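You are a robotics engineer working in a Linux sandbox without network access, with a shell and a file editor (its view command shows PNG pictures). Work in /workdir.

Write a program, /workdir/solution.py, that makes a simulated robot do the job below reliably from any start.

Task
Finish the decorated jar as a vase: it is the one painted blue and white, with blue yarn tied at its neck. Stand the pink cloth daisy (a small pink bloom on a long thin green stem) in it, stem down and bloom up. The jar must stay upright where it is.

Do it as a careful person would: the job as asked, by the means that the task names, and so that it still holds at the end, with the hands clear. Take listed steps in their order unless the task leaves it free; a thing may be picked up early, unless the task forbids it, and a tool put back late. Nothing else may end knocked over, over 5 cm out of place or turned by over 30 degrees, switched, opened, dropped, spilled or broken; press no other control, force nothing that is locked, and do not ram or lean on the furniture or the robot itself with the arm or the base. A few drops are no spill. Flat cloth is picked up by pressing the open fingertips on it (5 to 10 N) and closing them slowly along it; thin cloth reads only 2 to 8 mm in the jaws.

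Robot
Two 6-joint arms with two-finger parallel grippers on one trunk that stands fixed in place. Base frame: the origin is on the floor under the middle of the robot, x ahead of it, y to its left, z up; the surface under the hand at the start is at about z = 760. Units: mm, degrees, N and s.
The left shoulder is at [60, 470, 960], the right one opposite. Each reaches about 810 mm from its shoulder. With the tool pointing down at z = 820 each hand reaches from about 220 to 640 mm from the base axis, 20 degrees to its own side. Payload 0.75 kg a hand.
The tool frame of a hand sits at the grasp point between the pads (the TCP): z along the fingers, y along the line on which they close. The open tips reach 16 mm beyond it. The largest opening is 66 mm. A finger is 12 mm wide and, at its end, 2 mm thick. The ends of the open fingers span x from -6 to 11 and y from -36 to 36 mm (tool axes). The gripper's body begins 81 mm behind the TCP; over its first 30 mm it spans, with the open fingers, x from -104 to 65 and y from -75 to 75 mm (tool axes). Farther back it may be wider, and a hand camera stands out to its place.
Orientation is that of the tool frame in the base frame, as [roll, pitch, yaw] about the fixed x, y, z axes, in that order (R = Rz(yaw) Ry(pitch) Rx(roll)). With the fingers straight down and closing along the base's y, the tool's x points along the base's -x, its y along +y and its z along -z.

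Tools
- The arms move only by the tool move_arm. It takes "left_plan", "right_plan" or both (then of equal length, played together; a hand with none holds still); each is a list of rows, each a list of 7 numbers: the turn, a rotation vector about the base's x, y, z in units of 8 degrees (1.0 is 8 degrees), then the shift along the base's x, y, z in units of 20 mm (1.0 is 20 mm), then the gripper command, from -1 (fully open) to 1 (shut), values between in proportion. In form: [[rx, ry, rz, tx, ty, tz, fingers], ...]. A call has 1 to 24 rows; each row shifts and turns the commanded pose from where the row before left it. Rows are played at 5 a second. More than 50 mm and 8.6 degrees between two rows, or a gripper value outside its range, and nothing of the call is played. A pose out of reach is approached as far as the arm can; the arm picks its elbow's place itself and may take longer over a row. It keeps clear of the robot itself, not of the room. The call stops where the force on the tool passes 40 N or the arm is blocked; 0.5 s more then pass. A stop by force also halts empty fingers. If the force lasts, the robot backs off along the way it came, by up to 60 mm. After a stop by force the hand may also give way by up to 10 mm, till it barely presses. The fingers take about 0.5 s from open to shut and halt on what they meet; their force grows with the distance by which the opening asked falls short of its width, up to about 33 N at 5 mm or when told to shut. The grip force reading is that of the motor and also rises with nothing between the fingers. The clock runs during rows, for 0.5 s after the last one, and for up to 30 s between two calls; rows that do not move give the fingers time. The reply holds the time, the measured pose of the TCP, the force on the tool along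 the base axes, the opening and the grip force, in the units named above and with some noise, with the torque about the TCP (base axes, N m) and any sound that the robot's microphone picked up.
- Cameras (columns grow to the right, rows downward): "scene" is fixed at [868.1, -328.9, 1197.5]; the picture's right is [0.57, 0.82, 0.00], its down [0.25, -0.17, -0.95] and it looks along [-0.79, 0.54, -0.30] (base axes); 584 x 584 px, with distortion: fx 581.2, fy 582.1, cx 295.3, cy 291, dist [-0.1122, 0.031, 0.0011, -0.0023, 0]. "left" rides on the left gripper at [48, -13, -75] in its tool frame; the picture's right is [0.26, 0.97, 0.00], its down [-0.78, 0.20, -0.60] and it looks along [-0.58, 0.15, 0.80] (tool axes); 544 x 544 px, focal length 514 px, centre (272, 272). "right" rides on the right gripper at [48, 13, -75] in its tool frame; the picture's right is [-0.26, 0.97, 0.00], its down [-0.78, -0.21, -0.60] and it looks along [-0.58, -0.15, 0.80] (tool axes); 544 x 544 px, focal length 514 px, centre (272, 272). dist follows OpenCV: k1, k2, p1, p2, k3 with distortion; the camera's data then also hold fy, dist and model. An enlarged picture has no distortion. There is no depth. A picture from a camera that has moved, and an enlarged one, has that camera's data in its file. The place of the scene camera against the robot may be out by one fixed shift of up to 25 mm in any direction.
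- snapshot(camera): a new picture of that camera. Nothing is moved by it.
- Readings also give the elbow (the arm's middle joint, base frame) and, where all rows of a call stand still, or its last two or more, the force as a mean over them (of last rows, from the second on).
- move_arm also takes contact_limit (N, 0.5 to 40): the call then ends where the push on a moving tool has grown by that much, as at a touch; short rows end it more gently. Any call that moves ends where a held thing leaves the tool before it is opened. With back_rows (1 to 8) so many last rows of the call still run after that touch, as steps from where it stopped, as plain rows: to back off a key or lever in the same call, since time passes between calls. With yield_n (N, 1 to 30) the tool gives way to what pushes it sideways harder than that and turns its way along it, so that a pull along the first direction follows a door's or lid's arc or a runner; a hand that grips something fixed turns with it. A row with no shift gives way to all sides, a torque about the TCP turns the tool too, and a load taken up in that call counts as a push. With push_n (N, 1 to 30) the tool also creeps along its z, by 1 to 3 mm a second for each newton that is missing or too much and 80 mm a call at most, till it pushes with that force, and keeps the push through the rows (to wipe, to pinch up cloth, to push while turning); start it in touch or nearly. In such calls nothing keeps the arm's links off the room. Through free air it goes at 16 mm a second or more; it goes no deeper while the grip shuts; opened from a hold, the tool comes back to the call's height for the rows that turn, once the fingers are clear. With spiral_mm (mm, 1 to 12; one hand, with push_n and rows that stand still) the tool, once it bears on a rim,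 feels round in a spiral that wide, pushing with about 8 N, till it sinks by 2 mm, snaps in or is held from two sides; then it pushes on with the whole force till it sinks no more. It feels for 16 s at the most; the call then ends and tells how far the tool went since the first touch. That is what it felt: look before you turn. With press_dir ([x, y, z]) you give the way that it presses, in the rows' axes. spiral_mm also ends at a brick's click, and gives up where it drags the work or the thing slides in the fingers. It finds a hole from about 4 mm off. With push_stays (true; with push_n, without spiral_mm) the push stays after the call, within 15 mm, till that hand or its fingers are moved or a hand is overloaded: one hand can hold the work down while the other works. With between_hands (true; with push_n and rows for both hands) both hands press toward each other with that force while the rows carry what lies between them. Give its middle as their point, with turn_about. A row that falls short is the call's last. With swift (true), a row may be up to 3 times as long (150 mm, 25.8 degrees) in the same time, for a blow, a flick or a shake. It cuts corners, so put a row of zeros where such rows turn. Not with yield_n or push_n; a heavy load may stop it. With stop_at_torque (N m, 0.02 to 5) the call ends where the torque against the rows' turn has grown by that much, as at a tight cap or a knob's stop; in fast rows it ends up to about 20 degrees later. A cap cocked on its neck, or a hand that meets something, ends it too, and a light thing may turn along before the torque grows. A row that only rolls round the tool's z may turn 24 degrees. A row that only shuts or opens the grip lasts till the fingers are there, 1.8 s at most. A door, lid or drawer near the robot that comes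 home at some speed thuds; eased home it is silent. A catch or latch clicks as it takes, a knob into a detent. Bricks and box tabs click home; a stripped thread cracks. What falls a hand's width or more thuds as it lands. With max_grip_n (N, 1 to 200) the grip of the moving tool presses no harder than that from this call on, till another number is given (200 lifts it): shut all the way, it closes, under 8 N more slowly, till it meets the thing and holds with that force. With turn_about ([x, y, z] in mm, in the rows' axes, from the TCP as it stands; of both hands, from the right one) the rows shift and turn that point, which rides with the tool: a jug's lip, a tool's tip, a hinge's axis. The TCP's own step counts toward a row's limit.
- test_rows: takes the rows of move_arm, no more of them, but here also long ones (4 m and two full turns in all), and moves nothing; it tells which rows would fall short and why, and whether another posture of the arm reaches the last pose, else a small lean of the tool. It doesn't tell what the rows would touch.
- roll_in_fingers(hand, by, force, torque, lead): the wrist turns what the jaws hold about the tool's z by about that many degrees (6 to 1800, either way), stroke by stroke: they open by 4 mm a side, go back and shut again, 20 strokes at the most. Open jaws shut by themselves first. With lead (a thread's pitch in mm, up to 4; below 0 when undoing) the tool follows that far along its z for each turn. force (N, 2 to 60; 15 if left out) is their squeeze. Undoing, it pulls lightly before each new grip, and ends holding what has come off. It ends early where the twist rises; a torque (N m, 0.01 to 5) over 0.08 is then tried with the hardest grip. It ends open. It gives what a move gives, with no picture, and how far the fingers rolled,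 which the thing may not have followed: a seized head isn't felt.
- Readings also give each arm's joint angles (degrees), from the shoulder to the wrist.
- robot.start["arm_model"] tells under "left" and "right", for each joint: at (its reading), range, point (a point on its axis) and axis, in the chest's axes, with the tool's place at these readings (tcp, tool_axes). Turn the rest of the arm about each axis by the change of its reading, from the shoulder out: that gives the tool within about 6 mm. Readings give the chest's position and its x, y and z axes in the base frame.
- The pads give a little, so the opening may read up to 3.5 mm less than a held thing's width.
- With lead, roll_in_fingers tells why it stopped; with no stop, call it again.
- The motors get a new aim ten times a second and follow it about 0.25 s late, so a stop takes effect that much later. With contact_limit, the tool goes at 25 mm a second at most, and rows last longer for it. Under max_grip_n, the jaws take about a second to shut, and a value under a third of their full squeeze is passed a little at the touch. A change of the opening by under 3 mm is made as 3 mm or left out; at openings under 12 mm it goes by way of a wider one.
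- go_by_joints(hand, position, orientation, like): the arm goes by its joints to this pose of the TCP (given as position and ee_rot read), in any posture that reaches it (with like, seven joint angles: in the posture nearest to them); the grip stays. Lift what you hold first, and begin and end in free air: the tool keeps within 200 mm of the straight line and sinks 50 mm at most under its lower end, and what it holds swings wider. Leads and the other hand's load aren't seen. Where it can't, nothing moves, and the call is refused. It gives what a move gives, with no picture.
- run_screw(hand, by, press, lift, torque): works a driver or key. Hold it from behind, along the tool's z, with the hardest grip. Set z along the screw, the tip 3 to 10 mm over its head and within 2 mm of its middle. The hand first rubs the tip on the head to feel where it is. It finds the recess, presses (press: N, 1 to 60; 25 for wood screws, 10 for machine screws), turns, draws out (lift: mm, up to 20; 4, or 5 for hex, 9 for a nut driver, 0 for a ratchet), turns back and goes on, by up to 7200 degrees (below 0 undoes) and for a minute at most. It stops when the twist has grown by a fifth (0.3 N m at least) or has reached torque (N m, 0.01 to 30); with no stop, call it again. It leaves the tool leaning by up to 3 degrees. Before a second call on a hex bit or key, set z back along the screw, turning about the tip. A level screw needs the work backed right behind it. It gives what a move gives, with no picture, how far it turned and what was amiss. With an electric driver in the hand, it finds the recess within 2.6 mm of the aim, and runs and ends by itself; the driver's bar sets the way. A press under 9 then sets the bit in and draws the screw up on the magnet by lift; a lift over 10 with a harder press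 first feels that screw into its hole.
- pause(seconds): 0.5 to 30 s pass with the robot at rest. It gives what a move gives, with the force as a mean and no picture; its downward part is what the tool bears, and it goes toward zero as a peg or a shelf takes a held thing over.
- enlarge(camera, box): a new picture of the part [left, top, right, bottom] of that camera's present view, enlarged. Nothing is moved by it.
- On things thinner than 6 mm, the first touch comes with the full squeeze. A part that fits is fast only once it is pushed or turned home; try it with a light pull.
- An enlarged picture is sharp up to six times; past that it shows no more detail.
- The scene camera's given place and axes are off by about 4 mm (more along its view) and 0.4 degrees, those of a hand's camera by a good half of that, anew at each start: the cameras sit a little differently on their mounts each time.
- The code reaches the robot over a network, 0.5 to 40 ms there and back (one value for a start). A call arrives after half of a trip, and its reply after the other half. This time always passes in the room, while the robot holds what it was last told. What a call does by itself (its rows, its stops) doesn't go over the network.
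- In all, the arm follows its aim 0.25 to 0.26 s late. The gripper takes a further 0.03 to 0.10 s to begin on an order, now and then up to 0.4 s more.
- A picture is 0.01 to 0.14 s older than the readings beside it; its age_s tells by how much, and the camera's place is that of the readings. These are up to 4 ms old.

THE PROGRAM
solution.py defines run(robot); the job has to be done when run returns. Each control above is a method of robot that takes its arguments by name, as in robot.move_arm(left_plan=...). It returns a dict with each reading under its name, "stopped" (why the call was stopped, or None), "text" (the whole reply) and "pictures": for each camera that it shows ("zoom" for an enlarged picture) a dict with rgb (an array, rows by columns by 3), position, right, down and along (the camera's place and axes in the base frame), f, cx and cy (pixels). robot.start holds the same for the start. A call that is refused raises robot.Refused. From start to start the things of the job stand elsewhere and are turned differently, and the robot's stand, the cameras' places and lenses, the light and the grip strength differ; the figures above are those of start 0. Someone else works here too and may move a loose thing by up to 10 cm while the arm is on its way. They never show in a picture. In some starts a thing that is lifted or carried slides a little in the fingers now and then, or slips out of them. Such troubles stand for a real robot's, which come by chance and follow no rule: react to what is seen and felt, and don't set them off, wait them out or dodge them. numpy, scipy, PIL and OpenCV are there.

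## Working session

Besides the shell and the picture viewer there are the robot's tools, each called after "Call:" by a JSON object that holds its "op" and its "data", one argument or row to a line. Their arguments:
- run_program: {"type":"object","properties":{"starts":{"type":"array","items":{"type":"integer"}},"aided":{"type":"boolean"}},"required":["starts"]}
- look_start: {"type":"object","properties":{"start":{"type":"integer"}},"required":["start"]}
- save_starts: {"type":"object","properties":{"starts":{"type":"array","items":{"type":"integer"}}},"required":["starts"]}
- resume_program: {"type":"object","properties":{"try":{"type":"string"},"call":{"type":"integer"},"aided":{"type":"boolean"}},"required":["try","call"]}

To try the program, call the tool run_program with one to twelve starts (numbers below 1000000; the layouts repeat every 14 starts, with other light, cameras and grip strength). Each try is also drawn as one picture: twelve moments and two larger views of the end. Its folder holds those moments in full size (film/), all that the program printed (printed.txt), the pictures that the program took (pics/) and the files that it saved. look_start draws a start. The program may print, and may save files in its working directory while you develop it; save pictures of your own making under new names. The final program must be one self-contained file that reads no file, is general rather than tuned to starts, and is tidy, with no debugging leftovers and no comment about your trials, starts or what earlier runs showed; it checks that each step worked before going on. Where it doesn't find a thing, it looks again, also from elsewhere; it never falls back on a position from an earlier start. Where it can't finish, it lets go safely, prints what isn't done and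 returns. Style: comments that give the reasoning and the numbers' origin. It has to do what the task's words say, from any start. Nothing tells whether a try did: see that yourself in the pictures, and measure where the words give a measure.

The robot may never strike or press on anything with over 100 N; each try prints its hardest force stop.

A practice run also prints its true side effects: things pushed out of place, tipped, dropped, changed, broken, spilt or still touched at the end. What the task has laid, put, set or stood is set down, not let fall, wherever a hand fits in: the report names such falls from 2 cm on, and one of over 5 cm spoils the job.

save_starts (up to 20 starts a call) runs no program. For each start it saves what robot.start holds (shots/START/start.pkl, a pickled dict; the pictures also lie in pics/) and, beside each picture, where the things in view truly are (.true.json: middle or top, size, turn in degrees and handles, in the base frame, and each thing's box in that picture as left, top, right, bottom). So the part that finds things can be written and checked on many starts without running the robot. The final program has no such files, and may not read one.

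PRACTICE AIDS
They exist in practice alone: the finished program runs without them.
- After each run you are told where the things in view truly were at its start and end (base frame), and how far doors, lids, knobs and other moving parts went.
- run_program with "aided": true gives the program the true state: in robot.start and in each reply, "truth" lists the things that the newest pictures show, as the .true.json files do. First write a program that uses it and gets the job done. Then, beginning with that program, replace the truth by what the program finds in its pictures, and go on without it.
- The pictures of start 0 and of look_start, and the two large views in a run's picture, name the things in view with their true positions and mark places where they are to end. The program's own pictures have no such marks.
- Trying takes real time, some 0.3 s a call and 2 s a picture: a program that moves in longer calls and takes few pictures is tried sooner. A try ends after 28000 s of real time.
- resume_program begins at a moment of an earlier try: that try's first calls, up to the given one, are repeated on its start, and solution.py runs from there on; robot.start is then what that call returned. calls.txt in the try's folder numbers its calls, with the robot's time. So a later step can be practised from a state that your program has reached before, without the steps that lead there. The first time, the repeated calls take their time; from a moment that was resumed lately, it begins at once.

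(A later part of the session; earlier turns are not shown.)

```bash
cd /workdir && sed -n 330,760p dev/main.py
```

```text
    def match(self, other):
        """Pairs of plan points that show the same spot of the cloth in both patches, or None."""
        # The print repeats, so only partners within what 6 degrees make at arm's length are considered.
        near = (distance(self.placed()[:, None], other.placed()) < 130).astype(np.uint8)
        pairs = [m for m in cv2.BFMatcher().knnMatch(self.looks, other.looks, 2, mask=near) if len(m) == 2]
        pairs = np.array([(a.queryIdx, a.trainIdx) for a, b in pairs if a.distance < 0.8 * b.distance])
        # Any 4 pairs fit a homography; 14 do not by chance.
        if len(pairs) < 14:
            return None
        mine, theirs = self.points[pairs[:, 0]], other.points[pairs[:, 1]]
        good = np.flatnonzero(cv2.findHomography(mine, theirs, cv2.RANSAC, 1.5)[1])
        if len(set(pairs[good, 1])) < 14:
            return None
        good = good[::len(good) // 60 + 1]
        return mine[good], theirs[good]


class Survey:
    """Finds the errors of all stations from the spots of cloth that their pictures share."""

    def __init__(self):
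        self.stations, self.patches, self.links = [], [], []

    def add(self, view):
        new = Patch(view)
        if not len(new.points):
            return
        if view.station not in self.stations:
            self.stations.append(view.station)
        shared = [(view.shows(np.c_[p.placed(), np.full(len(p.points), TABLE_Z)]).sum(), p)
                  for p in self.patches if p.station is not view.station]
        links = []
        # A handful of partners fixes a pose; more only cost time.
        for _, old in sorted(shared, key=lambda s: -s[0])[:8]:
            pairs = new.match(old) if len(links) < 5 else None
            if pairs is not None:
                links.append((new, old, *pairs))
        if links and not self.adjust(self.links + links):
            return
        for _, old, points, _ in links:
            new.station.matches += len(points)
            old.station.matches += len(points)
        self.patches.append(new)
        self.links += links

    def adjust(self, links):
        """Fits the scene's station and the 8 newest of the hands. False if the links cannot all be right."""
        hands = [s for s in self.stations if s.name != "scene"]
        free = [s for s in self.stations if s not in hands[:-8]]
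        links = [k for k in links if k[0].station in free or k[1].station in free]
        patches = {p for k in links for p in k[:2]}
        # Standard deviations from the robot's description: the scene camera is true in its axes but shifted by up
        # to 25 mm, a hand is some millimetres and 2 to 6 degrees off. A feature is good to about 0.8 mm.
        spread = np.array([np.repeat([0.3, 12] if s.name == "scene" else [3, 4], 3) for s in free])

        def misfit(errors):
            error_of = dict(zip(free, errors.reshape(-1, 6)))
            maps = {p: p.to_table(error_of.get(p.station)) for p in patches}
            gaps = [cv2.perspectiveTransform(b[None], np.linalg.solve(maps[p], maps[q]))[0] - a for p, q, a, b in links]
            return np.r_[np.concatenate(gaps).ravel() / 0.8, errors / spread.ravel()]

        fit = least_squares(misfit, np.concatenate([s.error for s in free]), xtol=1e-4, ftol=1e-5, max_nfev=25)
        errors = fit.x.reshape(-1, 6)
        if np.abs(errors / spread).max() > 4.5 or np.percentile(np.abs(fit.fun), 98) > 3:
            return False
        for station, error in zip(free, errors):
            station.error = error
        return True


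# ---------------------------------------------------------------- finding things

def spots(view, image):
    """(ray, solid angle) of each patch of a colour map that is more than grain."""
    _, _, stats, centres = cv2.connectedComponentsWithStats(cv2.dilate((image > 0.5).astype(np.uint8), np.ones((3, 3))))
    return [(view.rays(centre)[0], area / view.focal.prod())
            for centre, area in zip(centres[1:], stats[1:, cv2.CC_STAT_AREA]) if area > 12]


def bloom_sized(solid_angle, far):
    """A bloom shows 1400 mm2 of its face, more with blur, and little when it is edge on and half hidden."""
    return 70 < solid_angle * far ** 2 < 2800


def blooms_at(view, z):
    """Where the pink spots of a view would be at this height, if they then have a bloom's size."""
    places = [(view.down_to(ray, z), size) for ray, size in spots(view, view.pink)]
    return [place for place, size in places if bloom_sized(size, distance(place, view.eye))]


def blooms_in_space(views):
    """Places where two cameras both see a pink spot of a bloom's size."""
    sightings = [(view, *spot) for view in views for spot in spots(view, view.pink)]
    places = []
    for (a, ray_a, size_a), (b, ray_b, size_b) in itertools.combinations(sightings, 2):
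        if 15 < angle_between(ray_a, ray_b) < 165:
            far_a, far_b = np.linalg.lstsq(np.column_stack([ray_a, -ray_b]), b.eye - a.eye, rcond=None)[0]
            on_a, on_b = a.eye + far_a * ray_a, b.eye + far_b * ray_b
            # The middles of two views of one bloom differ by up to half its radius.
            if min(far_a, far_b) > 0 and distance(on_a, on_b) < 12:
                if bloom_sized(size_a, far_a) and bloom_sized(size_b, far_b):
                    places.append((on_a + on_b) / 2)
    return places


def jar_fit(view, places):
    """How well a jar at each place agrees with the picture (up to 1), and its shares of blue and white.

    The jar is blue up to 55 mm and white from there to its shoulder at 110 mm. Blue beside it or ahead of its foot
    counts against a place: that centres the fit and rules out blue things of another size. What the picture cuts
    off lowers the fit of all places alike, or it would pull the jar into the picture.
    """
    towards = flat(view.eye - places.mean(0))
    front = turn(UP, np.arange(-80, 81, 16)) @ towards
    sides = np.outer([-47, -43, 43, 47], np.cross(UP, towards))

    def mean_at(image, ring, heights):
        points = places[:, None] + (ring[:, None] + np.outer(heights, UP)).reshape(-1, 3)
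        shown = view.shows(points)
        return view.read(image, points).sum(1) / np.maximum(shown.sum(1), 1) * shown.mean()

    blue = mean_at(view.blue, 37 * front, np.arange(3, 50, 6.5))
    white = mean_at(view.white, 36 * front, np.arange(64, 106, 8))
    spill = mean_at(view.blue, sides, [12, 24, 36, 48]) + mean_at(view.blue, 46 * front, [0])
    return 0.6 * blue + 0.4 * white - 0.3 * spill, blue, white


def climb_to_jar(views, place):
    """The place near this one where a jar fits all views best, and its fit in the best view that shows both colours."""
    # Two wide passes, since the blue leaves on the white part can put the first guess far out, then a fine one.
    for reach in (50, 30, 10):
        places = place + square_grid(np.linspace(-reach, reach, 17))
        fits = np.array([jar_fit(view, places) for view in views])
        total = fits[:, 0].sum(0)
        weights = np.maximum(total - 0.97 * total.max(), 0) + 1e-9
        place = weights @ places / weights.sum()
    score, blue, white = fits[:, :, total.argmax()].T
    return np.max(score * (blue > 0.55) * (white > 0.3)), place


def find_jar(views, in_reach):
    """The middle of the jar's foot, or None if no view shows more than half of it."""
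    guesses = []
    for view in views:
        for ray, size in spots(view, view.blue):
            # The blue band's face is about 4400 mm2; its middle is 28 mm up and as far ahead of the jar's axis.
            face = view.down_to(ray, TABLE_Z + 28)
            place = face - 28 * UP + 28 * flat(ray)
            if 400 < size * distance(face, view.eye) ** 2 < 11000 and in_reach(place):
                if all(distance(place, guess) > 20 for guess in guesses):
                    guesses.append(place)
    return max([(0.5, None)] + [climb_to_jar(views, guess) for guess in guesses], key=lambda found: found[0])[1]


def stem_evidence(view, points, axes):
    """For lines sampled at points (n, m, 3): how much each sample looks like a piece of stem, -0.3 to 1.

    The cloth is green too, so colour is not enough. A stem differs from what lies on both sides of it in the same
    way, is a purer green than that, and hardly changes along its length.
    """
    middle = view.project(points)
    step = view.project(points + STEM_RADIUS * unit(np.cross(axes[:, None], points - view.eye))) - middle
    left, inner_a, inner_b, right = (sample(view.tint, middle + k * step) for k in (-1.9, -0.35, 0.35, 1.9))
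    inner = (inner_a + inner_b) / 2
    contrast = np.sqrt(np.maximum(((inner - left) * (inner - right)).sum(-1), 0))
    greener = np.minimum(inner_a[..., 0], inner_b[..., 0]) - np.maximum(left[..., 0], right[..., 0])
    change = distance(inner[:, 1:], inner[:, :-1])
    change = np.minimum(np.c_[change[:, :1], change], np.c_[change, change[:, -1:]])
    green = ramp(inner[..., 0], 0.05, 0.22) * ramp(inner[..., 1], 0.0, 0.08)
    # The print's own grain makes about 0.04 in these units, a plainly visible stem 0.2.
    evidence = (contrast + np.clip(greener, -0.1, 0.1) - 1.5 * change - 0.04) / 0.15
    return np.clip(evidence, -0.3, 1) * green * view.inside(middle)


# The stem in one view: how many mm of it were seen, its line, and the samples' places along it with their evidence.
Trace = namedtuple("Trace", "view seen rod marks evidence")


def trace(view, guess, pivot, spin, swing, slide, span):
    """The best line within this swing about the spin axis and this sideways slide of the guess.

    Pivot and span are measured from the daisy's top. The first pass steps by less than the stem's radius, so that
    it cannot be missed; the second refines it.
    """
    marks = np.linspace(*span, 36)
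    centre, axis = guess.at(pivot), guess.axis
    pitch = np.degrees(STEM_RADIUS / np.abs(marks - pivot).max())
    for turns, slides in ((np.arange(-swing, swing, pitch), np.arange(-slide, slide + 0.1, 1.25)),
                          (np.linspace(-1.5, 1.5, 13) * pitch, np.linspace(-1.5, 1.5, 11))):
        axes = np.repeat(turn(spin, turns) @ axis, len(slides), 0)
        centres = centre + unit(np.cross(spin, axes)) * np.tile(slides, len(turns))[:, None]
        evidence = stem_evidence(view, centres[:, None] + (pivot - marks)[:, None] * axes[:, None], axes)
        best = evidence.sum(1).argmax()
        centre, axis = centres[best], axes[best]
    return Trace(view, evidence[best].mean() * np.ptp(marks), Rod(centre + pivot * axis, axis), marks, evidence[best])


def traces_near(views, guess, pivot, swing, slide, span):
    """The stem's line in each view that shows it near the guess, the clearest first."""
    traces = []
    for view in views:
        marks = np.linspace(*span, 40)
        marks = marks[view.shows(guess.at(marks))]
        side = np.cross(unit(guess.at(pivot) - view.eye), guess.axis)
        # A piece under 20 mm, or one seen within 15 degrees of end on, has no direction to speak of.
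        if len(marks) and np.ptp(marks) > 20 and np.linalg.norm(side) > 0.25:
            found = trace(view, guess, pivot, unit(np.cross(guess.axis, side)), swing, slide, marks[[0, -1]])
            # What the print gives by chance grows with the root of the length and stays under twice that.
            if found.seen > 2 * np.sqrt(np.ptp(marks)):
                traces.append(found)
    return sorted(traces, key=lambda t: -t.seen)


def spread_of(traces):
    """The widest angle between the traces' planes of sight."""
    normals = [np.cross(t.rod.axis, t.rod.top - t.view.eye) for t in traces]
    return max([acute(a, b) for a, b in itertools.combinations(normals, 2)], default=0)


def slide_to_bloom(views, rod, reach):
    """Moves the rod along itself till its top is in the bloom. Returns the best view's fit (up to 1) and the Rod."""
    shifts = np.arange(-reach, reach + 0.1, 0.5)
    spokes = turn(rod.axis, np.arange(0, 360, 15)) @ unit(np.cross(rod.axis, views[0].eye - rod.top))

    def ring(view, radius, depth):
        return view.read(view.pink, rod.at(depth - shifts)[:, None] + radius * spokes).mean(1)

    # The petals form a shallow cup: two rings that lie on it should be pink, two just outside it should not.
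    fits = np.array([ring(v, 10, 6) + ring(v, 15, 3.5) - ring(v, 27, 1) - ring(v, 27, 7) for v in views]) / 2
    total = fits.sum(0)
    weights = np.maximum(total - 0.85 * total.max(), 0) + 1e-9
    return fits[:, total.argmax()].max(), Rod(rod.at(-weights @ shifts / weights.sum()), rod.axis)


def fuse(guess, traces, slack=np.full(6, 25.0), reach=0):
    """The rod that lies in the planes of sight of all traces; what they leave open stays as guessed.

    Slack is the guess's uncertainty (mm) in x, y and z of the top and of the tip; a clear trace is good to 0.5 mm.
    With a reach, the bloom is sought that far along each trace and its line of sight counts as much. Cameras that
    all look along a lying stem share one plane of sight, and only those lines tell its height.
    """
    rows, sums = [np.eye(6) / slack], [guess.ends().ravel() / slack]
    for view, _, rod, marks, evidence in traces:
        normal = unit(np.cross(rod.axis, rod.top - view.eye))
        share, weight = marks / DAISY_LENGTH, np.maximum(evidence, 0) / 3
        rows.append(weight[:, None] * np.c_[np.outer(1 - share, normal), np.outer(share, normal)])
        sums.append(weight * (normal @ view.eye))
        fit, slid = slide_to_bloom([view], rod, reach) if reach else (0, rod)
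        if fit > 0.2:
            across = unit(np.cross(normal, slid.top - view.eye)) / 0.5
            rows.append(np.r_[across, 0, 0, 0])
            sums.append([across @ view.eye])
    top, tip = np.linalg.lstsq(np.vstack(rows), np.concatenate(sums), rcond=None)[0].reshape(2, 3)
    return Rod(top, top - tip)


def resting_daisy(view, bloom):
    """The best Trace of all headings from a pink spot; nothing counts as seen if the spot has no bloom's shape."""
    found = trace(view, Rod.resting(bloom, 0.0), 0, UP, 180, 10, (20, DAISY_LENGTH - 8))
    fit, rod = slide_to_bloom([view], found.rod, 20)
    return found._replace(seen=found.seen * (fit > 0.2), rod=rod)


def stands_in(jar, bloom, views):
    """Whether the bloom's daisy is in the jar: it is high up, off to one side, and two views show a stem to the rim."""
    # With the tip on the jar's floor, the mouth leaves the bloom about 55 mm off the axis. One that hangs on the
    # jar's wall leans farther.
    if max(abs(bloom[2] - STANDING_Z), abs(distance(bloom[:2], jar[:2]) - 55)) > 30:
        return False
    rim = jar + JAR_HEIGHT * UP + (MOUTH_RADIUS - STEM_RADIUS) * flat(bloom - jar)
    return len(traces_near(views, Rod(bloom, bloom - rim), 0, 15, 6, (20, 80))) > 1


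def yarn_under(view, daisy, grasp):
    """Whether there is blue on the table where the fingertips will close."""
    along = flat(daisy.axis)
    sweep = square_grid(np.linspace(-1, 1, 21)) @ np.array([10 * along, 13 * np.cross(UP, along), UP])
    return view.read(view.blue, np.r_[daisy.at(grasp.from_top)[:2], TABLE_Z + 2] + sweep).mean() > 0.02


# ---------------------------------------------------------------- the arms

class Arm:
    """One arm: its model, its newest readings and its moves."""

    def __init__(self, robot, name):
        self.robot, self.name = robot, name
        self.grip, self.slipped = OPEN, False
        self.hold = None  # The daisy in the tool's axes as they are read, while it is in the fingers.
        start = robot.start
        model = start["arm_model"][name]
        self.used = [i for i, (low, high) in enumerate(model["range"]) if high > low]
        self.range = np.array(model["range"])[self.used]
        chest = np.array(start["chest axes"])
        axes = unit(np.array(model["axis"])[self.used]) @ chest
        points = np.vstack([np.array(model["point"])[self.used], model["tcp"]]) @ chest + start["chest position"]
        tool = Rotation.from_matrix((np.array(model["tool_axes"]) @ chest).T).as_matrix()
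        # The model is given at the present readings; turn it back to all joints at zero.
        for k, i in enumerate(self.used):
            back = turn(axes[k], -model["at"][i])
            points[k + 1:] = (points[k + 1:] - points[k]) @ back.T + points[k]
            axes[k + 1:] = axes[k + 1:] @ back.T
            tool = back @ tool
        self.axes, self.points, self.tool, self.shoulder = axes, points, tool, points[1]
        self.upper, self.fore = points[2] - points[1], points[4] - points[2]
        self.read(start)
        self.command = self.position, self.rotation  # The pose that the motors aim at; no reading tells it.
        self.station, self.moved = Station(name, self.position), False
        eye, camera = camera_pose(start["pictures"][name])
        self.mount = (eye - self.position) @ self.rotation, self.rotation.T @ camera

    def read(self, reply):
        self.position = np.array(reply[self.name + "_position"])
        self.rotation = Rotation.from_euler("xyz", reply[self.name + "_ee_rot"], degrees=True).as_matrix()
        self.joints = np.array(reply[self.name + "_joint angles"])[self.used]
        self.gap, self.squeeze = reply[self.name + "_finger_gap"], reply[self.name + "_grasp_force"]
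        self.force = reply[self.name + "_wrist_force"]

    def forward(self, joints):
        """Joint points (n, 7, 3; the last is the TCP) and tool axes (n, 3, 3)."""
        joints = np.atleast_2d(joints)
        rotation, chain = np.eye(3), [np.tile(self.points[0], (len(joints), 1))]
        for k in range(6):
            rotation = rotation @ turn(self.axes[k], joints[:, k])
            chain.append(chain[-1] + rotation @ (self.points[k + 1] - self.points[k]))
        return np.stack(chain, 1), rotation @ self.tool

    def to_wrist(self, position, rotation):
        """The way from the shoulder to the wrist with the tool at this pose (or at each of a stack of them)."""
        return position + rotation @ self.tool.T @ (self.points[4] - self.points[6]) - self.shoulder

    def solve(self, position, rotation, least=0):
        """Joint angles for a pose, with the elbow up and the wrist bent down as at the start.

        None if the joints would not have the least margin. The last three axes meet in the wrist, so the first
        three follow from its place alone.
        """
        ax, upper, fore, aim = self.axes, self.upper, self.fore, self.to_wrist(position, rotation)
        a, b, reach = np.linalg.norm([upper, fore, aim], axis=1)
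        if not 180 < reach < a + b:  # Nearer than that, the arm is folded up.
            return None
        q = np.zeros(6)
        q[0] = angle_about(ax[0], np.cross(ax[1], UP), aim)
        q[2] = np.degrees(np.arccos((reach ** 2 - a * a - b * b) / (2 * a * b))) - angle_about(ax[2], upper, fore)
        q[1] = angle_about(ax[1], upper + turn(ax[2], q[2]) @ fore, turn(ax[0], -q[0]) @ aim)
        rest = (turn(ax[0], q[0]) @ turn(ax[1], q[1]) @ turn(ax[2], q[2])).T @ rotation @ self.tool.T
        frame = np.array([ax[3], ax[4], np.cross(ax[3], ax[4])])
        q[3:] = Rotation.from_matrix(frame @ rest @ frame.T).as_euler("XYX", degrees=True)
        q[5] *= np.sign(ax[5] @ ax[3])
        return q if self.margin(q) > least else None

    def solve_all(self, poses):
        """Joint angles for poses that follow each other; None if one is out of reach or a joint would wrap round."""
        joints = []
        for pose in poses:
            q = self.solve(*pose)
            if q is None or (joints and np.abs(q - joints[-1]).max() > 70):
                return None
            joints.append(q)
        return np.array(joints)

    def margin(self, q):
        """Degrees to spare, of which six are kept for a hand's error.

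        With the wrist within 15 of straight its rolls race. At 44 the elbow is only 25 mm from full stretch.
        """
        to_ends = np.minimum(q - self.range[:, 0], self.range[:, 1] - q)
        return min(to_ends.min() - 6, q[..., 4].min() - 15, q[..., 2].min() - 44)

    def balls(self, joints=None, hold=None):
        """Balls (n, m, 4) that cover the arm at these joint angles, and the daisy if it is held."""
        chain, rotation = self.forward(self.joints if joints is None else joints)
        steps = np.linspace(0, 1, 6)[:, None]
        links = [chain[:, None, i] * (1 - steps) + chain[:, None, j] * steps for i, j in ((1, 2), (2, 4))]
        riders, hold = HAND_BALLS, hold or self.hold
        if hold:
            riders = np.r_[riders, np.c_[hold.at(np.linspace(0, DAISY_LENGTH, 8)), [BLOOM_RADIUS] + 7 * [5]]]
        centres = np.concatenate(links + [chain[:, None, 6] + riders[:, :3] @ rotation.transpose(0, 2, 1)], 1)
        radii = np.r_[np.full(12, 38.0), riders[:, 3]]  # The links are about 60 mm square.
        return np.dstack([centres, np.tile(radii, (len(centres), 1))])

    def faces(self, target):
        """Whether the hand's camera has the target in the middle third of its picture."""
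        eye, axes = self.position + self.rotation @ self.mount[0], self.rotation @ self.mount[1]
        return angle_between(axes[:, 2], target - eye) < 9

    def send(self, rows, **options):
        """Plays rows of turn and shift with the present grip. Returns why the call was stopped, or None."""
        plan = np.c_[rows[:, :3] / 8, rows[:, 3:] / 20, np.full(len(rows), self.grip)]
        reply = self.robot.move_arm(**{self.name + "_plan": plan.tolist()}, **options)
        self.read(reply)
        self.moved = True
        position, rotation = self.command
        for step in Rotation.from_rotvec(rows[:, :3], degrees=True).as_matrix():
            rotation = step @ rotation
        # A stop puts the command back on the measured pose.
        self.command = (self.position, self.rotation) if reply["stopped"] else (position + rows[:, 3:].sum(0), rotation)
        return reply["stopped"]

    def play(self, positions, rotations):
        """Moves by the steps between these poses.

        They add to the command, which leads the soft arm by up to 30 mm. An elbow that is pulled straight by that
        tips over against its stop, so the command is drawn in wherever it comes within 15 mm of full stretch.
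        """
        positions = positions - positions[0] + self.command[0]
        rotations = rotations @ rotations[0].T @ self.command[1]
        longest = np.linalg.norm(self.upper) + np.linalg.norm(self.fore) - 15
        reach = self.to_wrist(positions, rotations)[1:]
        positions[1:] -= unit(reach) * np.maximum(np.linalg.norm(reach, axis=1, keepdims=True) - longest, 0)
        turns = Rotation.from_matrix(rotations[1:] @ rotations[:-1].transpose(0, 2, 1)).as_rotvec(degrees=True)
        rows = np.c_[turns, np.diff(positions, axis=0)]
        for part in np.array_split(rows, -(-len(rows) // 24)):
            stopped = self.send(part)
            if stopped:
                self.slipped |= "left the tool" in stopped
                raise Trouble(f"the {self.name} arm {stopped}")

    def follow(self, path):
        chain, rotations = self.forward(path)
        self.play(chain[:, 6], rotations)

    def straight(self, position, rotation, step):
        """One straight move, in rows of this length; a turn counts as the way of a point 250 mm out."""
        swing = Rotation.from_matrix(rotation @ self.rotation.T).as_rotvec()
        count = int(max(distance(position, self.position), 250 * np.linalg.norm(swing)) / step) + 1
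        share = np.r_[np.linspace(0, 1, count + 1), 1][:, None]
        self.play(self.position + share * (position - self.position),
                  Rotation.from_rotvec(share * swing).as_matrix() @ self.rotation)
```

```bash
cd /workdir && sed -n 760,1130p dev/main.py
```

```text
    def touches(self):
        """On a way down, friction reads as an upward push of up to 10 N; a touch adds 2 N for each millimetre."""
        return self.force[2] > 12

    def settle(self, position, rotation, step=10.0, within=2.0):
        """The soft joints come to rest off their command, so what is left of the way is commanded again."""
        for _ in range(4):
            self.straight(position, rotation, step)
            if distance(position, self.position) < within or self.touches():
                break
        if distance(position, self.position) > 12:
            raise Trouble(f"the {self.name} arm does not get to its place")

    def fingers(self, grip, **options):
        """The daisy rolls as the fingers close on it, which can end the call early; then it is given again."""
        self.grip, self.slipped = grip, False
        if self.send(np.zeros((6, 6)), **options):
            self.send(np.zeros((6, 6)), **options)


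# ---------------------------------------------------------------- planning
# Costs are in rough degrees of wrist motion. They only rank choices that are all possible.

def hand_balls(position, rotation):
    return np.c_[position + HAND_BALLS[:, :3] @ rotation.T, HAND_BALLS[:, 3]]


def jar_gap(balls, jar):
    """Least gap between the balls and the jar."""
    beside = np.maximum(distance(balls[..., :2], jar[:2]) - JAR_RADIUS, 0)
    above = np.maximum(balls[..., 2] - TABLE_Z - JAR_HEIGHT, 0)
    return (np.hypot(beside, above) - balls[..., 3]).min(-1)


def arm_gap(balls, others):
    """Least gap between the balls and those of the other arm, whose place is uncertain too, by about 20 mm."""
    others = others.reshape(-1, 4)
    return (distance(balls[..., None, :3], others[:, :3]) - balls[..., 3:] - others[:, 3]).min((-2, -1)) - 20


def room(balls, jar=None, others=None):
    """Least gap, for each posture, between the balls and the table, the robot's stand, the jar and other balls."""
    centres = balls[..., :3]
    fixed = [centres[..., 2] - TABLE_Z, distance(centres, np.clip(centres, *PLANK)),
             distance(centres[..., :2], POLE) - 60]
    gap = (np.min(fixed, 0) - balls[..., 3]).min(-1)
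    if others is not None:
        gap = np.minimum(gap, arm_gap(balls, others))
    return gap if jar is None else np.minimum(gap, jar_gap(balls, jar))


def sight(eye, targets, balls):
    """Least gap between the balls and the lines from the eye to the targets."""
    balls, lines = balls.reshape(-1, 4), np.atleast_2d(targets) - eye
    centres = balls[:, :3] - eye
    share = np.clip(centres @ lines.T / (lines ** 2).sum(1), 0, 1)
    return (distance(centres[:, None], share[..., None] * lines) - balls[:, 3:]).min()


# Ways to bend a swing: bulges of the first three joints, and a lead or lag of the wrist.
DETOURS = np.array(list(itertools.product((0, -12, 12, -25, 25), (0, -8, -18, -32), (0, -14, 14), (0, -0.25, 0.25))))


def route(arm, start, goal, jar, others=None, hold=None):
    """Joint angles, one set for each row, of the mildest clear swing from start to goal; None if there is none."""
    def path_of(count, bulge):
        share = (1 - np.cos(np.linspace(0, np.pi, count + 1)))[:, None] / 2
        return start + share * (goal - start) + np.sin(np.pi * share) * bulge

    bulges = np.c_[DETOURS[:, :3], DETOURS[:, 3:] * (goal - start)[3:]]
    costs = np.linalg.norm(DETOURS * (1, 0.8, 0.8, 40), axis=1)
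    # The daisy should go no farther out or in than its way's ends: there it could fall out of reach or off the table.
    if hold or arm.hold:
        out = np.linalg.norm(arm.forward(np.r_[[start, goal], (start + goal) / 2 + bulges])[0][:, 6, :2], axis=1)
        costs += np.abs(out[2:] - np.clip(out[2:], *sorted(out[:2]))) / 2
    for bulge in bulges[np.argsort(costs, kind="stable")]:
        path = path_of(30, bulge)
        if arm.margin(path) < min(0, arm.margin(start)) - 0.1:
            continue
        balls = arm.balls(path, hold)
        # Keep 45 mm from what is known, for sag and lag, and 75 mm from the table, for the low things on it.
        gaps = np.minimum(room(balls, jar, others), 0.6 * (balls[..., 2] - balls[..., 3] - TABLE_Z).min(1))
        # The ends may be closer than that; from them the gap has to widen with the way gone.
        travel = np.r_[0, np.cumsum(distance(balls[1:], balls[:-1]).max(1))]
        wanted = np.minimum(45, np.minimum(gaps[0] + travel / 8, gaps[-1] + (travel[-1] - travel) / 8) - 6)
        if (gaps >= wanted).all():
            # At most 40 mm and 0.12 rad a row, safely under the 50 mm and 8.6 degrees allowed.
            chain, rotations = arm.forward(path)
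            swings = Rotation.from_matrix(rotations[1:] @ rotations[:-1].transpose(0, 2, 1)).magnitude()
            rows = 30 * max(distance(chain[1:, 6], chain[:-1, 6]).max() / 40, swings.max() / 0.12)
            return path_of(int(rows) + 2, bulge)
    return None


# A way to take the daisy from above: the place on its stem, the side of the hand's camera (-1: towards the tip),
# the fingers' tilt towards the tip and their roll about the stem.
Grasp = namedtuple("Grasp", "from_top side tilt roll")
# The stem is bare between the bloom's cup (to 14 mm from the top) and the leaves (43 to 115 mm), and below those.
# Only a hold near the top stays above the jar's rim; the two low ones serve to fetch the daisy to a better place.
# Tilted fingers overhang the bloom, so they keep farther from it. Each 10 degrees of lean reach 35 mm farther.
GRASPS = [Grasp(*g) for g in itertools.product((32, 38, 135, 170), (-1, 1), (5, 15, -5, 25, -15, -30),
                                               (0, 10, -10, 20, -20))
          if g[0] == (38 if g[2] > 15 else 32) or g[0] > 115]


def grasp_pose(daisy, grasp, over_yarn=False):
    """The tool's true pose for a grasp.

    For a stem that lies flat the fingertips are on the table. Over yarn they keep 5 mm up, as far as that leaves them
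    4 mm under the stem's middle.
    """
    across = unit(np.cross(UP, daisy.axis))
    y, z = -grasp.side * across, turn(across, grasp.tilt) @ np.cross(across, daisy.axis)
    rotation = turn(daisy.axis, grasp.roll) @ np.column_stack([np.cross(y, z), y, z])
    position = daisy.at(grasp.from_top) - rotation @ PINCH
    lowest = (position + FINGERTIPS @ rotation.T)[:, 2].min()
    floor = np.clip(daisy.at(grasp.from_top)[2] - 4, TABLE_Z, TABLE_Z + 5 * over_yarn)
    return position + max(floor - lowest, 0) * UP, rotation


def approach(position, rotation, height):
    """The pose at this height over a grasp.

    The last 16 mm are plumb. Above them the hand backs off along its camera's line of sight to the pinch, which
    keeps the stem in the picture.
    """
    back = rotation @ np.array([0.5, 0, -1])
    return position + 16 * UP + (height - 16) * back / back[2], rotation


def upright_pose(hold, heading, jar, tip_height, lean=0.0):
    """Tool pose with the fingers on this heading and the stem in the jar's neck, its tip this high over the table."""
    rotation = align(hold.axis, UP)
    rotation = turn(level(heading + 90), lean) @ turn(UP, angle_about(UP, rotation[:, 2], level(heading))) @ rotation
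    tip = Rod(jar + (JAR_HEIGHT - 25) * UP, rotation @ hold.axis).at_height(TABLE_Z + tip_height)
    return tip - rotation @ hold.tip, rotation


def rim_gap(hold, jar):
    """Gap between hand and jar when a daisy held in this way stands on the jar's floor."""
    return jar_gap(hand_balls(*upright_pose(hold, 0.0, jar, JAR_FLOOR, LEAN)), jar)


def over_mouth(jar):
    """Points of the stem over the jar that the cameras should see."""
    return jar + np.outer(JAR_HEIGHT + np.array([10, 70, 130]), UP)


def bloom_zone(jar):
    """The ball that holds the bloom of a standing daisy, whichever way it leans."""
    return np.array([[*jar[:2], STANDING_Z, 90.0]])


def insertions(arm, hold, jar):
    """Yields (heading, joint angles from over the mouth to the end of the retreat) for all headings in reach."""
    for heading in range(0, 360, 10):
        position, rotation = upright_pose(hold, heading, jar, JAR_FLOOR, LEAN)
        joints = arm.solve_all([upright_pose(hold, heading, jar, JAR_HEIGHT + 60), upright_pose(hold, heading, jar, 60),
                                (position, rotation), (position - RETREAT * level(heading), rotation)])
        if joints is not None and room(arm.balls(joints, hold)[:, :-8]).min() > 15:
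            yield heading, joints


class Carry(namedtuple("Carry", "cost heading joints path")):
    """The swing to the jar, and the joint angles of the insertion that follows it."""

    def postures(self):
        return np.r_[self.joints, self.path[::3]]


def plan_carry(arm, start, hold, jar, eye, avoid=()):
    """The best Carry from these joint angles, or None.

    Good ones leave the joints room for corrections, do not hide the stem from the eye and keep off the headings
    to avoid.
    """
    options = []
    for heading, joints in insertions(arm, hold, jar):
        cost = 3 * max(22 - arm.margin(joints), 0)
        cost += max(15 - sight(eye, over_mouth(jar), arm.balls(joints[0], hold)[:, :-8]), 0)
        cost += sum(3 * max(40 - angle_between(level(heading), level(h)), 0) for h in avoid)
        options.append((cost + 0.1 * np.abs(joints[0] - start).max(), heading, joints))
    for cost, heading, joints in sorted(options, key=lambda o: o[0])[:5]:
        path = route(arm, start, joints[0], jar, hold=hold)
        if path is not None:
            return Carry(cost, heading, joints, path)
    return None


def reaches_jar(arm, jar):
    """Whether the arm can stand a daisy that it holds in the plainest way in the jar."""
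    daisy = Rod.resting(LYING_Z * UP, 0.0)
    return any(insertions(arm, daisy.held_by(*grasp_pose(daisy, GRASPS[0])), jar))


Pick = namedtuple("Pick", "cost arm grasp hover carry")


def plan_pick(arms, daisy, jar, eye, failed=()):
    """The best Pick, or None. Its carry is None if the daisy has to be laid down and taken again.

    Each failed Pick makes joints to spare count for more; after two with one arm and side, another comes out ahead.
    """
    options = []
    for arm, grasp in itertools.product(arms, GRASPS):
        position, rotation = grasp_pose(daisy, grasp)
        poses = approach(position, rotation, HOVER), (position, rotation), (position + HOVER * UP, rotation)
        joints = arm.solve_all(poses)
        gap = -1 if joints is None else room(arm.balls(joints)[:, :12 + len(HAND_BALLS)], jar).min()
        if gap > 4:
            # Best is a hand nearly upright, with its camera on the stem, room beside the jar and joints to spare.
            cost = grasp.from_top / 2 + 40 * (grasp.side > 0) + abs(grasp.tilt - 5) + 2 * abs(grasp.roll)
            cost += 4 * max(22 - gap, 0) + 3 * (1 + len(failed)) * max(15 - arm.margin(joints), 0)
            cost += 25 * sum(pick.arm is arm and pick.grasp.side == grasp.side for pick in failed)
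            options.append((cost, arm, grasp, joints, daisy.held_by(position, rotation)))
    best, able = None, [arm for arm in arms if reaches_jar(arm, jar)]
    for cost, arm, grasp, (hover, _, lifted), hold in sorted(options, key=lambda o: o[0]):
        if best and cost >= best.cost:
            break
        carry = plan_carry(arm, lifted, hold, jar, eye) if arm in able and rim_gap(hold, jar) > 10 else None
        cost += carry.cost if carry else 300
        if not best or cost < best.cost:
            best = Pick(cost, arm, grasp, hover, carry)
    return best


def viewpoints(arm, target, slope):
    """Yields (cost, eye, joint angles) for places all round the shoulder, with the hand's camera on the target.

    Best is to look down by this slope from 400 mm; nearer, the picture would not hold the whole of a daisy. The hand
    keeps to the space over the robot and the front of the table: half a metre out, and not behind the stand.
    """
    for offset, height in itertools.product(square_grid(np.arange(-500, 501, 100.0)), (300, 380, 460, 540)):
        eye = np.r_[(arm.shoulder + offset)[:2], TABLE_Z + height]
        far, along = distance(eye, target), unit(target - eye)
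        if far > 400 and np.linalg.norm(offset) < 510 and eye[0] > PLANK[0, 0]:
            right = unit(np.cross(UP, along) + 1e-9)
            rotation = np.column_stack([right, np.cross(along, right), along]) @ arm.mount[1].T
            joints = arm.solve(eye - rotation @ arm.mount[0], rotation)
            if joints is not None:
                cost = far / 10 + abs(angle_between(along, UP) - 90 - slope) + 0.05 * np.abs(joints - arm.joints).max()
                yield cost, eye, joints


def ways_to_lay(arm, hold, choices, jar):
    """Yields (resting Rod, tool pose, joint angles over it) for each of the choices that the arm can lay down."""
    for daisy in choices:
        # Leaves a hand's room by the jar, and a hand's error by the robot's plank.
        points = daisy.at(np.linspace(0, DAISY_LENGTH, 8))
        if distance(points, jar).min() < 110 or distance(points, np.clip(points, *PLANK)).min() < 45:
            continue
        rotation = align(hold.axis, daisy.axis)
        rotation = turn(daisy.axis, angle_about(daisy.axis, rotation[:, 2], -UP)) @ rotation
        position = daisy.tip + 3 * UP - rotation @ hold.tip
        joints = arm.solve_all([(position + HOVER * UP, rotation), (position, rotation)])
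        if joints is not None and room(arm.balls(joints, hold)[:, :-8], jar).min() > 8:
            if route(arm, arm.joints, joints[0], jar) is not None:
                yield daisy, (position, rotation), joints[0]


# ---------------------------------------------------------------- the job

class Job:
    """The steps of the job, and what is known of the room."""

    def __init__(self, robot):
        self.robot = robot
        self.arms = [Arm(robot, name) for name in ("left", "right")]
        self.hand = self.arms[0]  # The arm that handles the daisy; the free one only looks.
        picture = robot.start["pictures"]["scene"]
        self.scene = View(picture, Station("scene", picture["position"]))
        self.survey = Survey()
        self.survey.add(self.scene)
        self.cloth = Cloth()
        self.jar, self.jar_seen = None, False  # Where it was seen last, and whether that was in the newest look.
        self.daisy = self.last_place = None  # The resting daisy, and where to begin a search for it.
        self.grasp = self.pinched = None  # The newest Grasp, and the daisy in the tool's true axes as it was taken.
        self.picks, self.pinches = [], []  # Each Pick begun, with its daisy's top, and where the fingers have closed.
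        self.unfit = []  # Picks that ended with the daisy laid down again.
        self.headings = []  # Those on which the present hold has been brought over the jar.
        self.maybe_in_jar = False  # The daisy has been carried there and not been laid down since.
        self.way_out = []  # Tool poses that lead from where the hand is into free air.

    def other(self, arm):
        return self.arms[arm is self.arms[0]]

    @property
    def free(self):
        return self.other(self.hand)

    def in_reach(self, places):
        """Within an arm's 810 mm, give or take the error of a first look."""
        return np.min([distance(places[..., :2], arm.shoulder[:2]) for arm in self.arms], 0) < 830

    # ------------------------------------------------------------ moving

    def go(self, arm, joints):
        """Swings an arm to these joint angles; the other one makes way if it has to."""
        other = self.other(arm)
        for _ in range(2):
            path = route(arm, arm.joints, joints, self.jar, other.balls())
            if path is not None and arm_gap(arm.balls(joints), other.balls()).min() > 10:
                return arm.follow(path)
            self.park(other)
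        raise Trouble(f"there is no clear way for the {arm.name} arm")

    def park(self, arm):
        """Takes a hand out of the way: fingers down, high up, ahead of its own shoulder."""
        joints = arm.solve(arm.shoulder + [300, 0, 140], turn(level(90), 180))
        path = route(arm, arm.joints, joints, self.jar, self.other(arm).balls())
        if path is not None:
            arm.follow(path)

    def back_out(self):
        if self.hand.grip == NARROW:  # A grasp was broken off; the fingers may have the bloom and would lift it.
            self.hand.fingers(AJAR)
        while self.way_out:
            self.hand.straight(*self.way_out.pop(0), step=12)

    def aim(self, arm, target, slope, points=None, eyes=(), busy=None):
        """Points a hand's camera at the target. False if it cannot be done.

        It should see the points past the other arm, from another side than the eyes do, and it has to stay clear
        of the joint angles that the other arm will be busy in.
        """
        other = self.other(arm)
        points = target if points is None else points
        busy = other.balls(busy)
        obstacles = other.balls()[0]
        if self.jar is not None:  # The daisy may be standing in it.
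            obstacles = np.r_[obstacles, bloom_zone(self.jar)]
        keep_out = np.r_[obstacles, busy.reshape(-1, 4)]
        options = []
        for cost, eye, joints in viewpoints(arm, target, slope):
            balls = arm.balls(joints)
            # The hand keeps higher than anything that stands on a craft table.
            if room(balls, self.jar, keep_out).min() > 40 and balls[0, 12:, 2].min() > TABLE_Z + 230:
                cost += 3 * max(15 - sight(eye, points, busy[0]), 0)
                cost += 2 * max(15 - sight(self.scene.eye, points, balls), 0)
                cost += sum(max(75 - acute(flat(e - target), flat(eye - target)), 0) ** 2 / 40 for e in eyes)
                options.append((cost, joints))
        for _, joints in sorted(options, key=lambda o: o[0])[:8]:
            path = route(arm, arm.joints, joints, self.jar, obstacles)
            if path is not None:
                arm.follow(path)
                return True
        return False

    def watch_jar(self, busy, eyes):
        """Points the free hand's camera at the air over the jar, so flatly that it sees a hanging stem's length."""
        return self.aim(self.free, np.r_[self.jar[:2], STANDING_Z], 28, over_mouth(self.jar), eyes, busy)

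    # ------------------------------------------------------------ looking

    def take(self, name, box=None):
        """A new View of a camera's picture, or of a part of it."""
        arm = next((a for a in self.arms if a.name == name), None)
        if arm and arm.moved:  # Till the cloth tells better, the hand's error is taken to be as before.
            arm.station, arm.moved = Station(name, arm.position, arm.station.error), False
        station = arm.station if arm else self.scene.station
        if box is None:
            view = View(self.robot.snapshot(camera=name)["pictures"][name], station)
        else:
            view = View(self.robot.enlarge(camera=name, box=box)["pictures"]["zoom"], station)
        # All else hangs on the scene camera, so it gets more ties than a hand.
        if station.matches < (60 if arm else 250):
            self.survey.add(view)
        return view

    def enlarge(self, view, points, margin=45):
```

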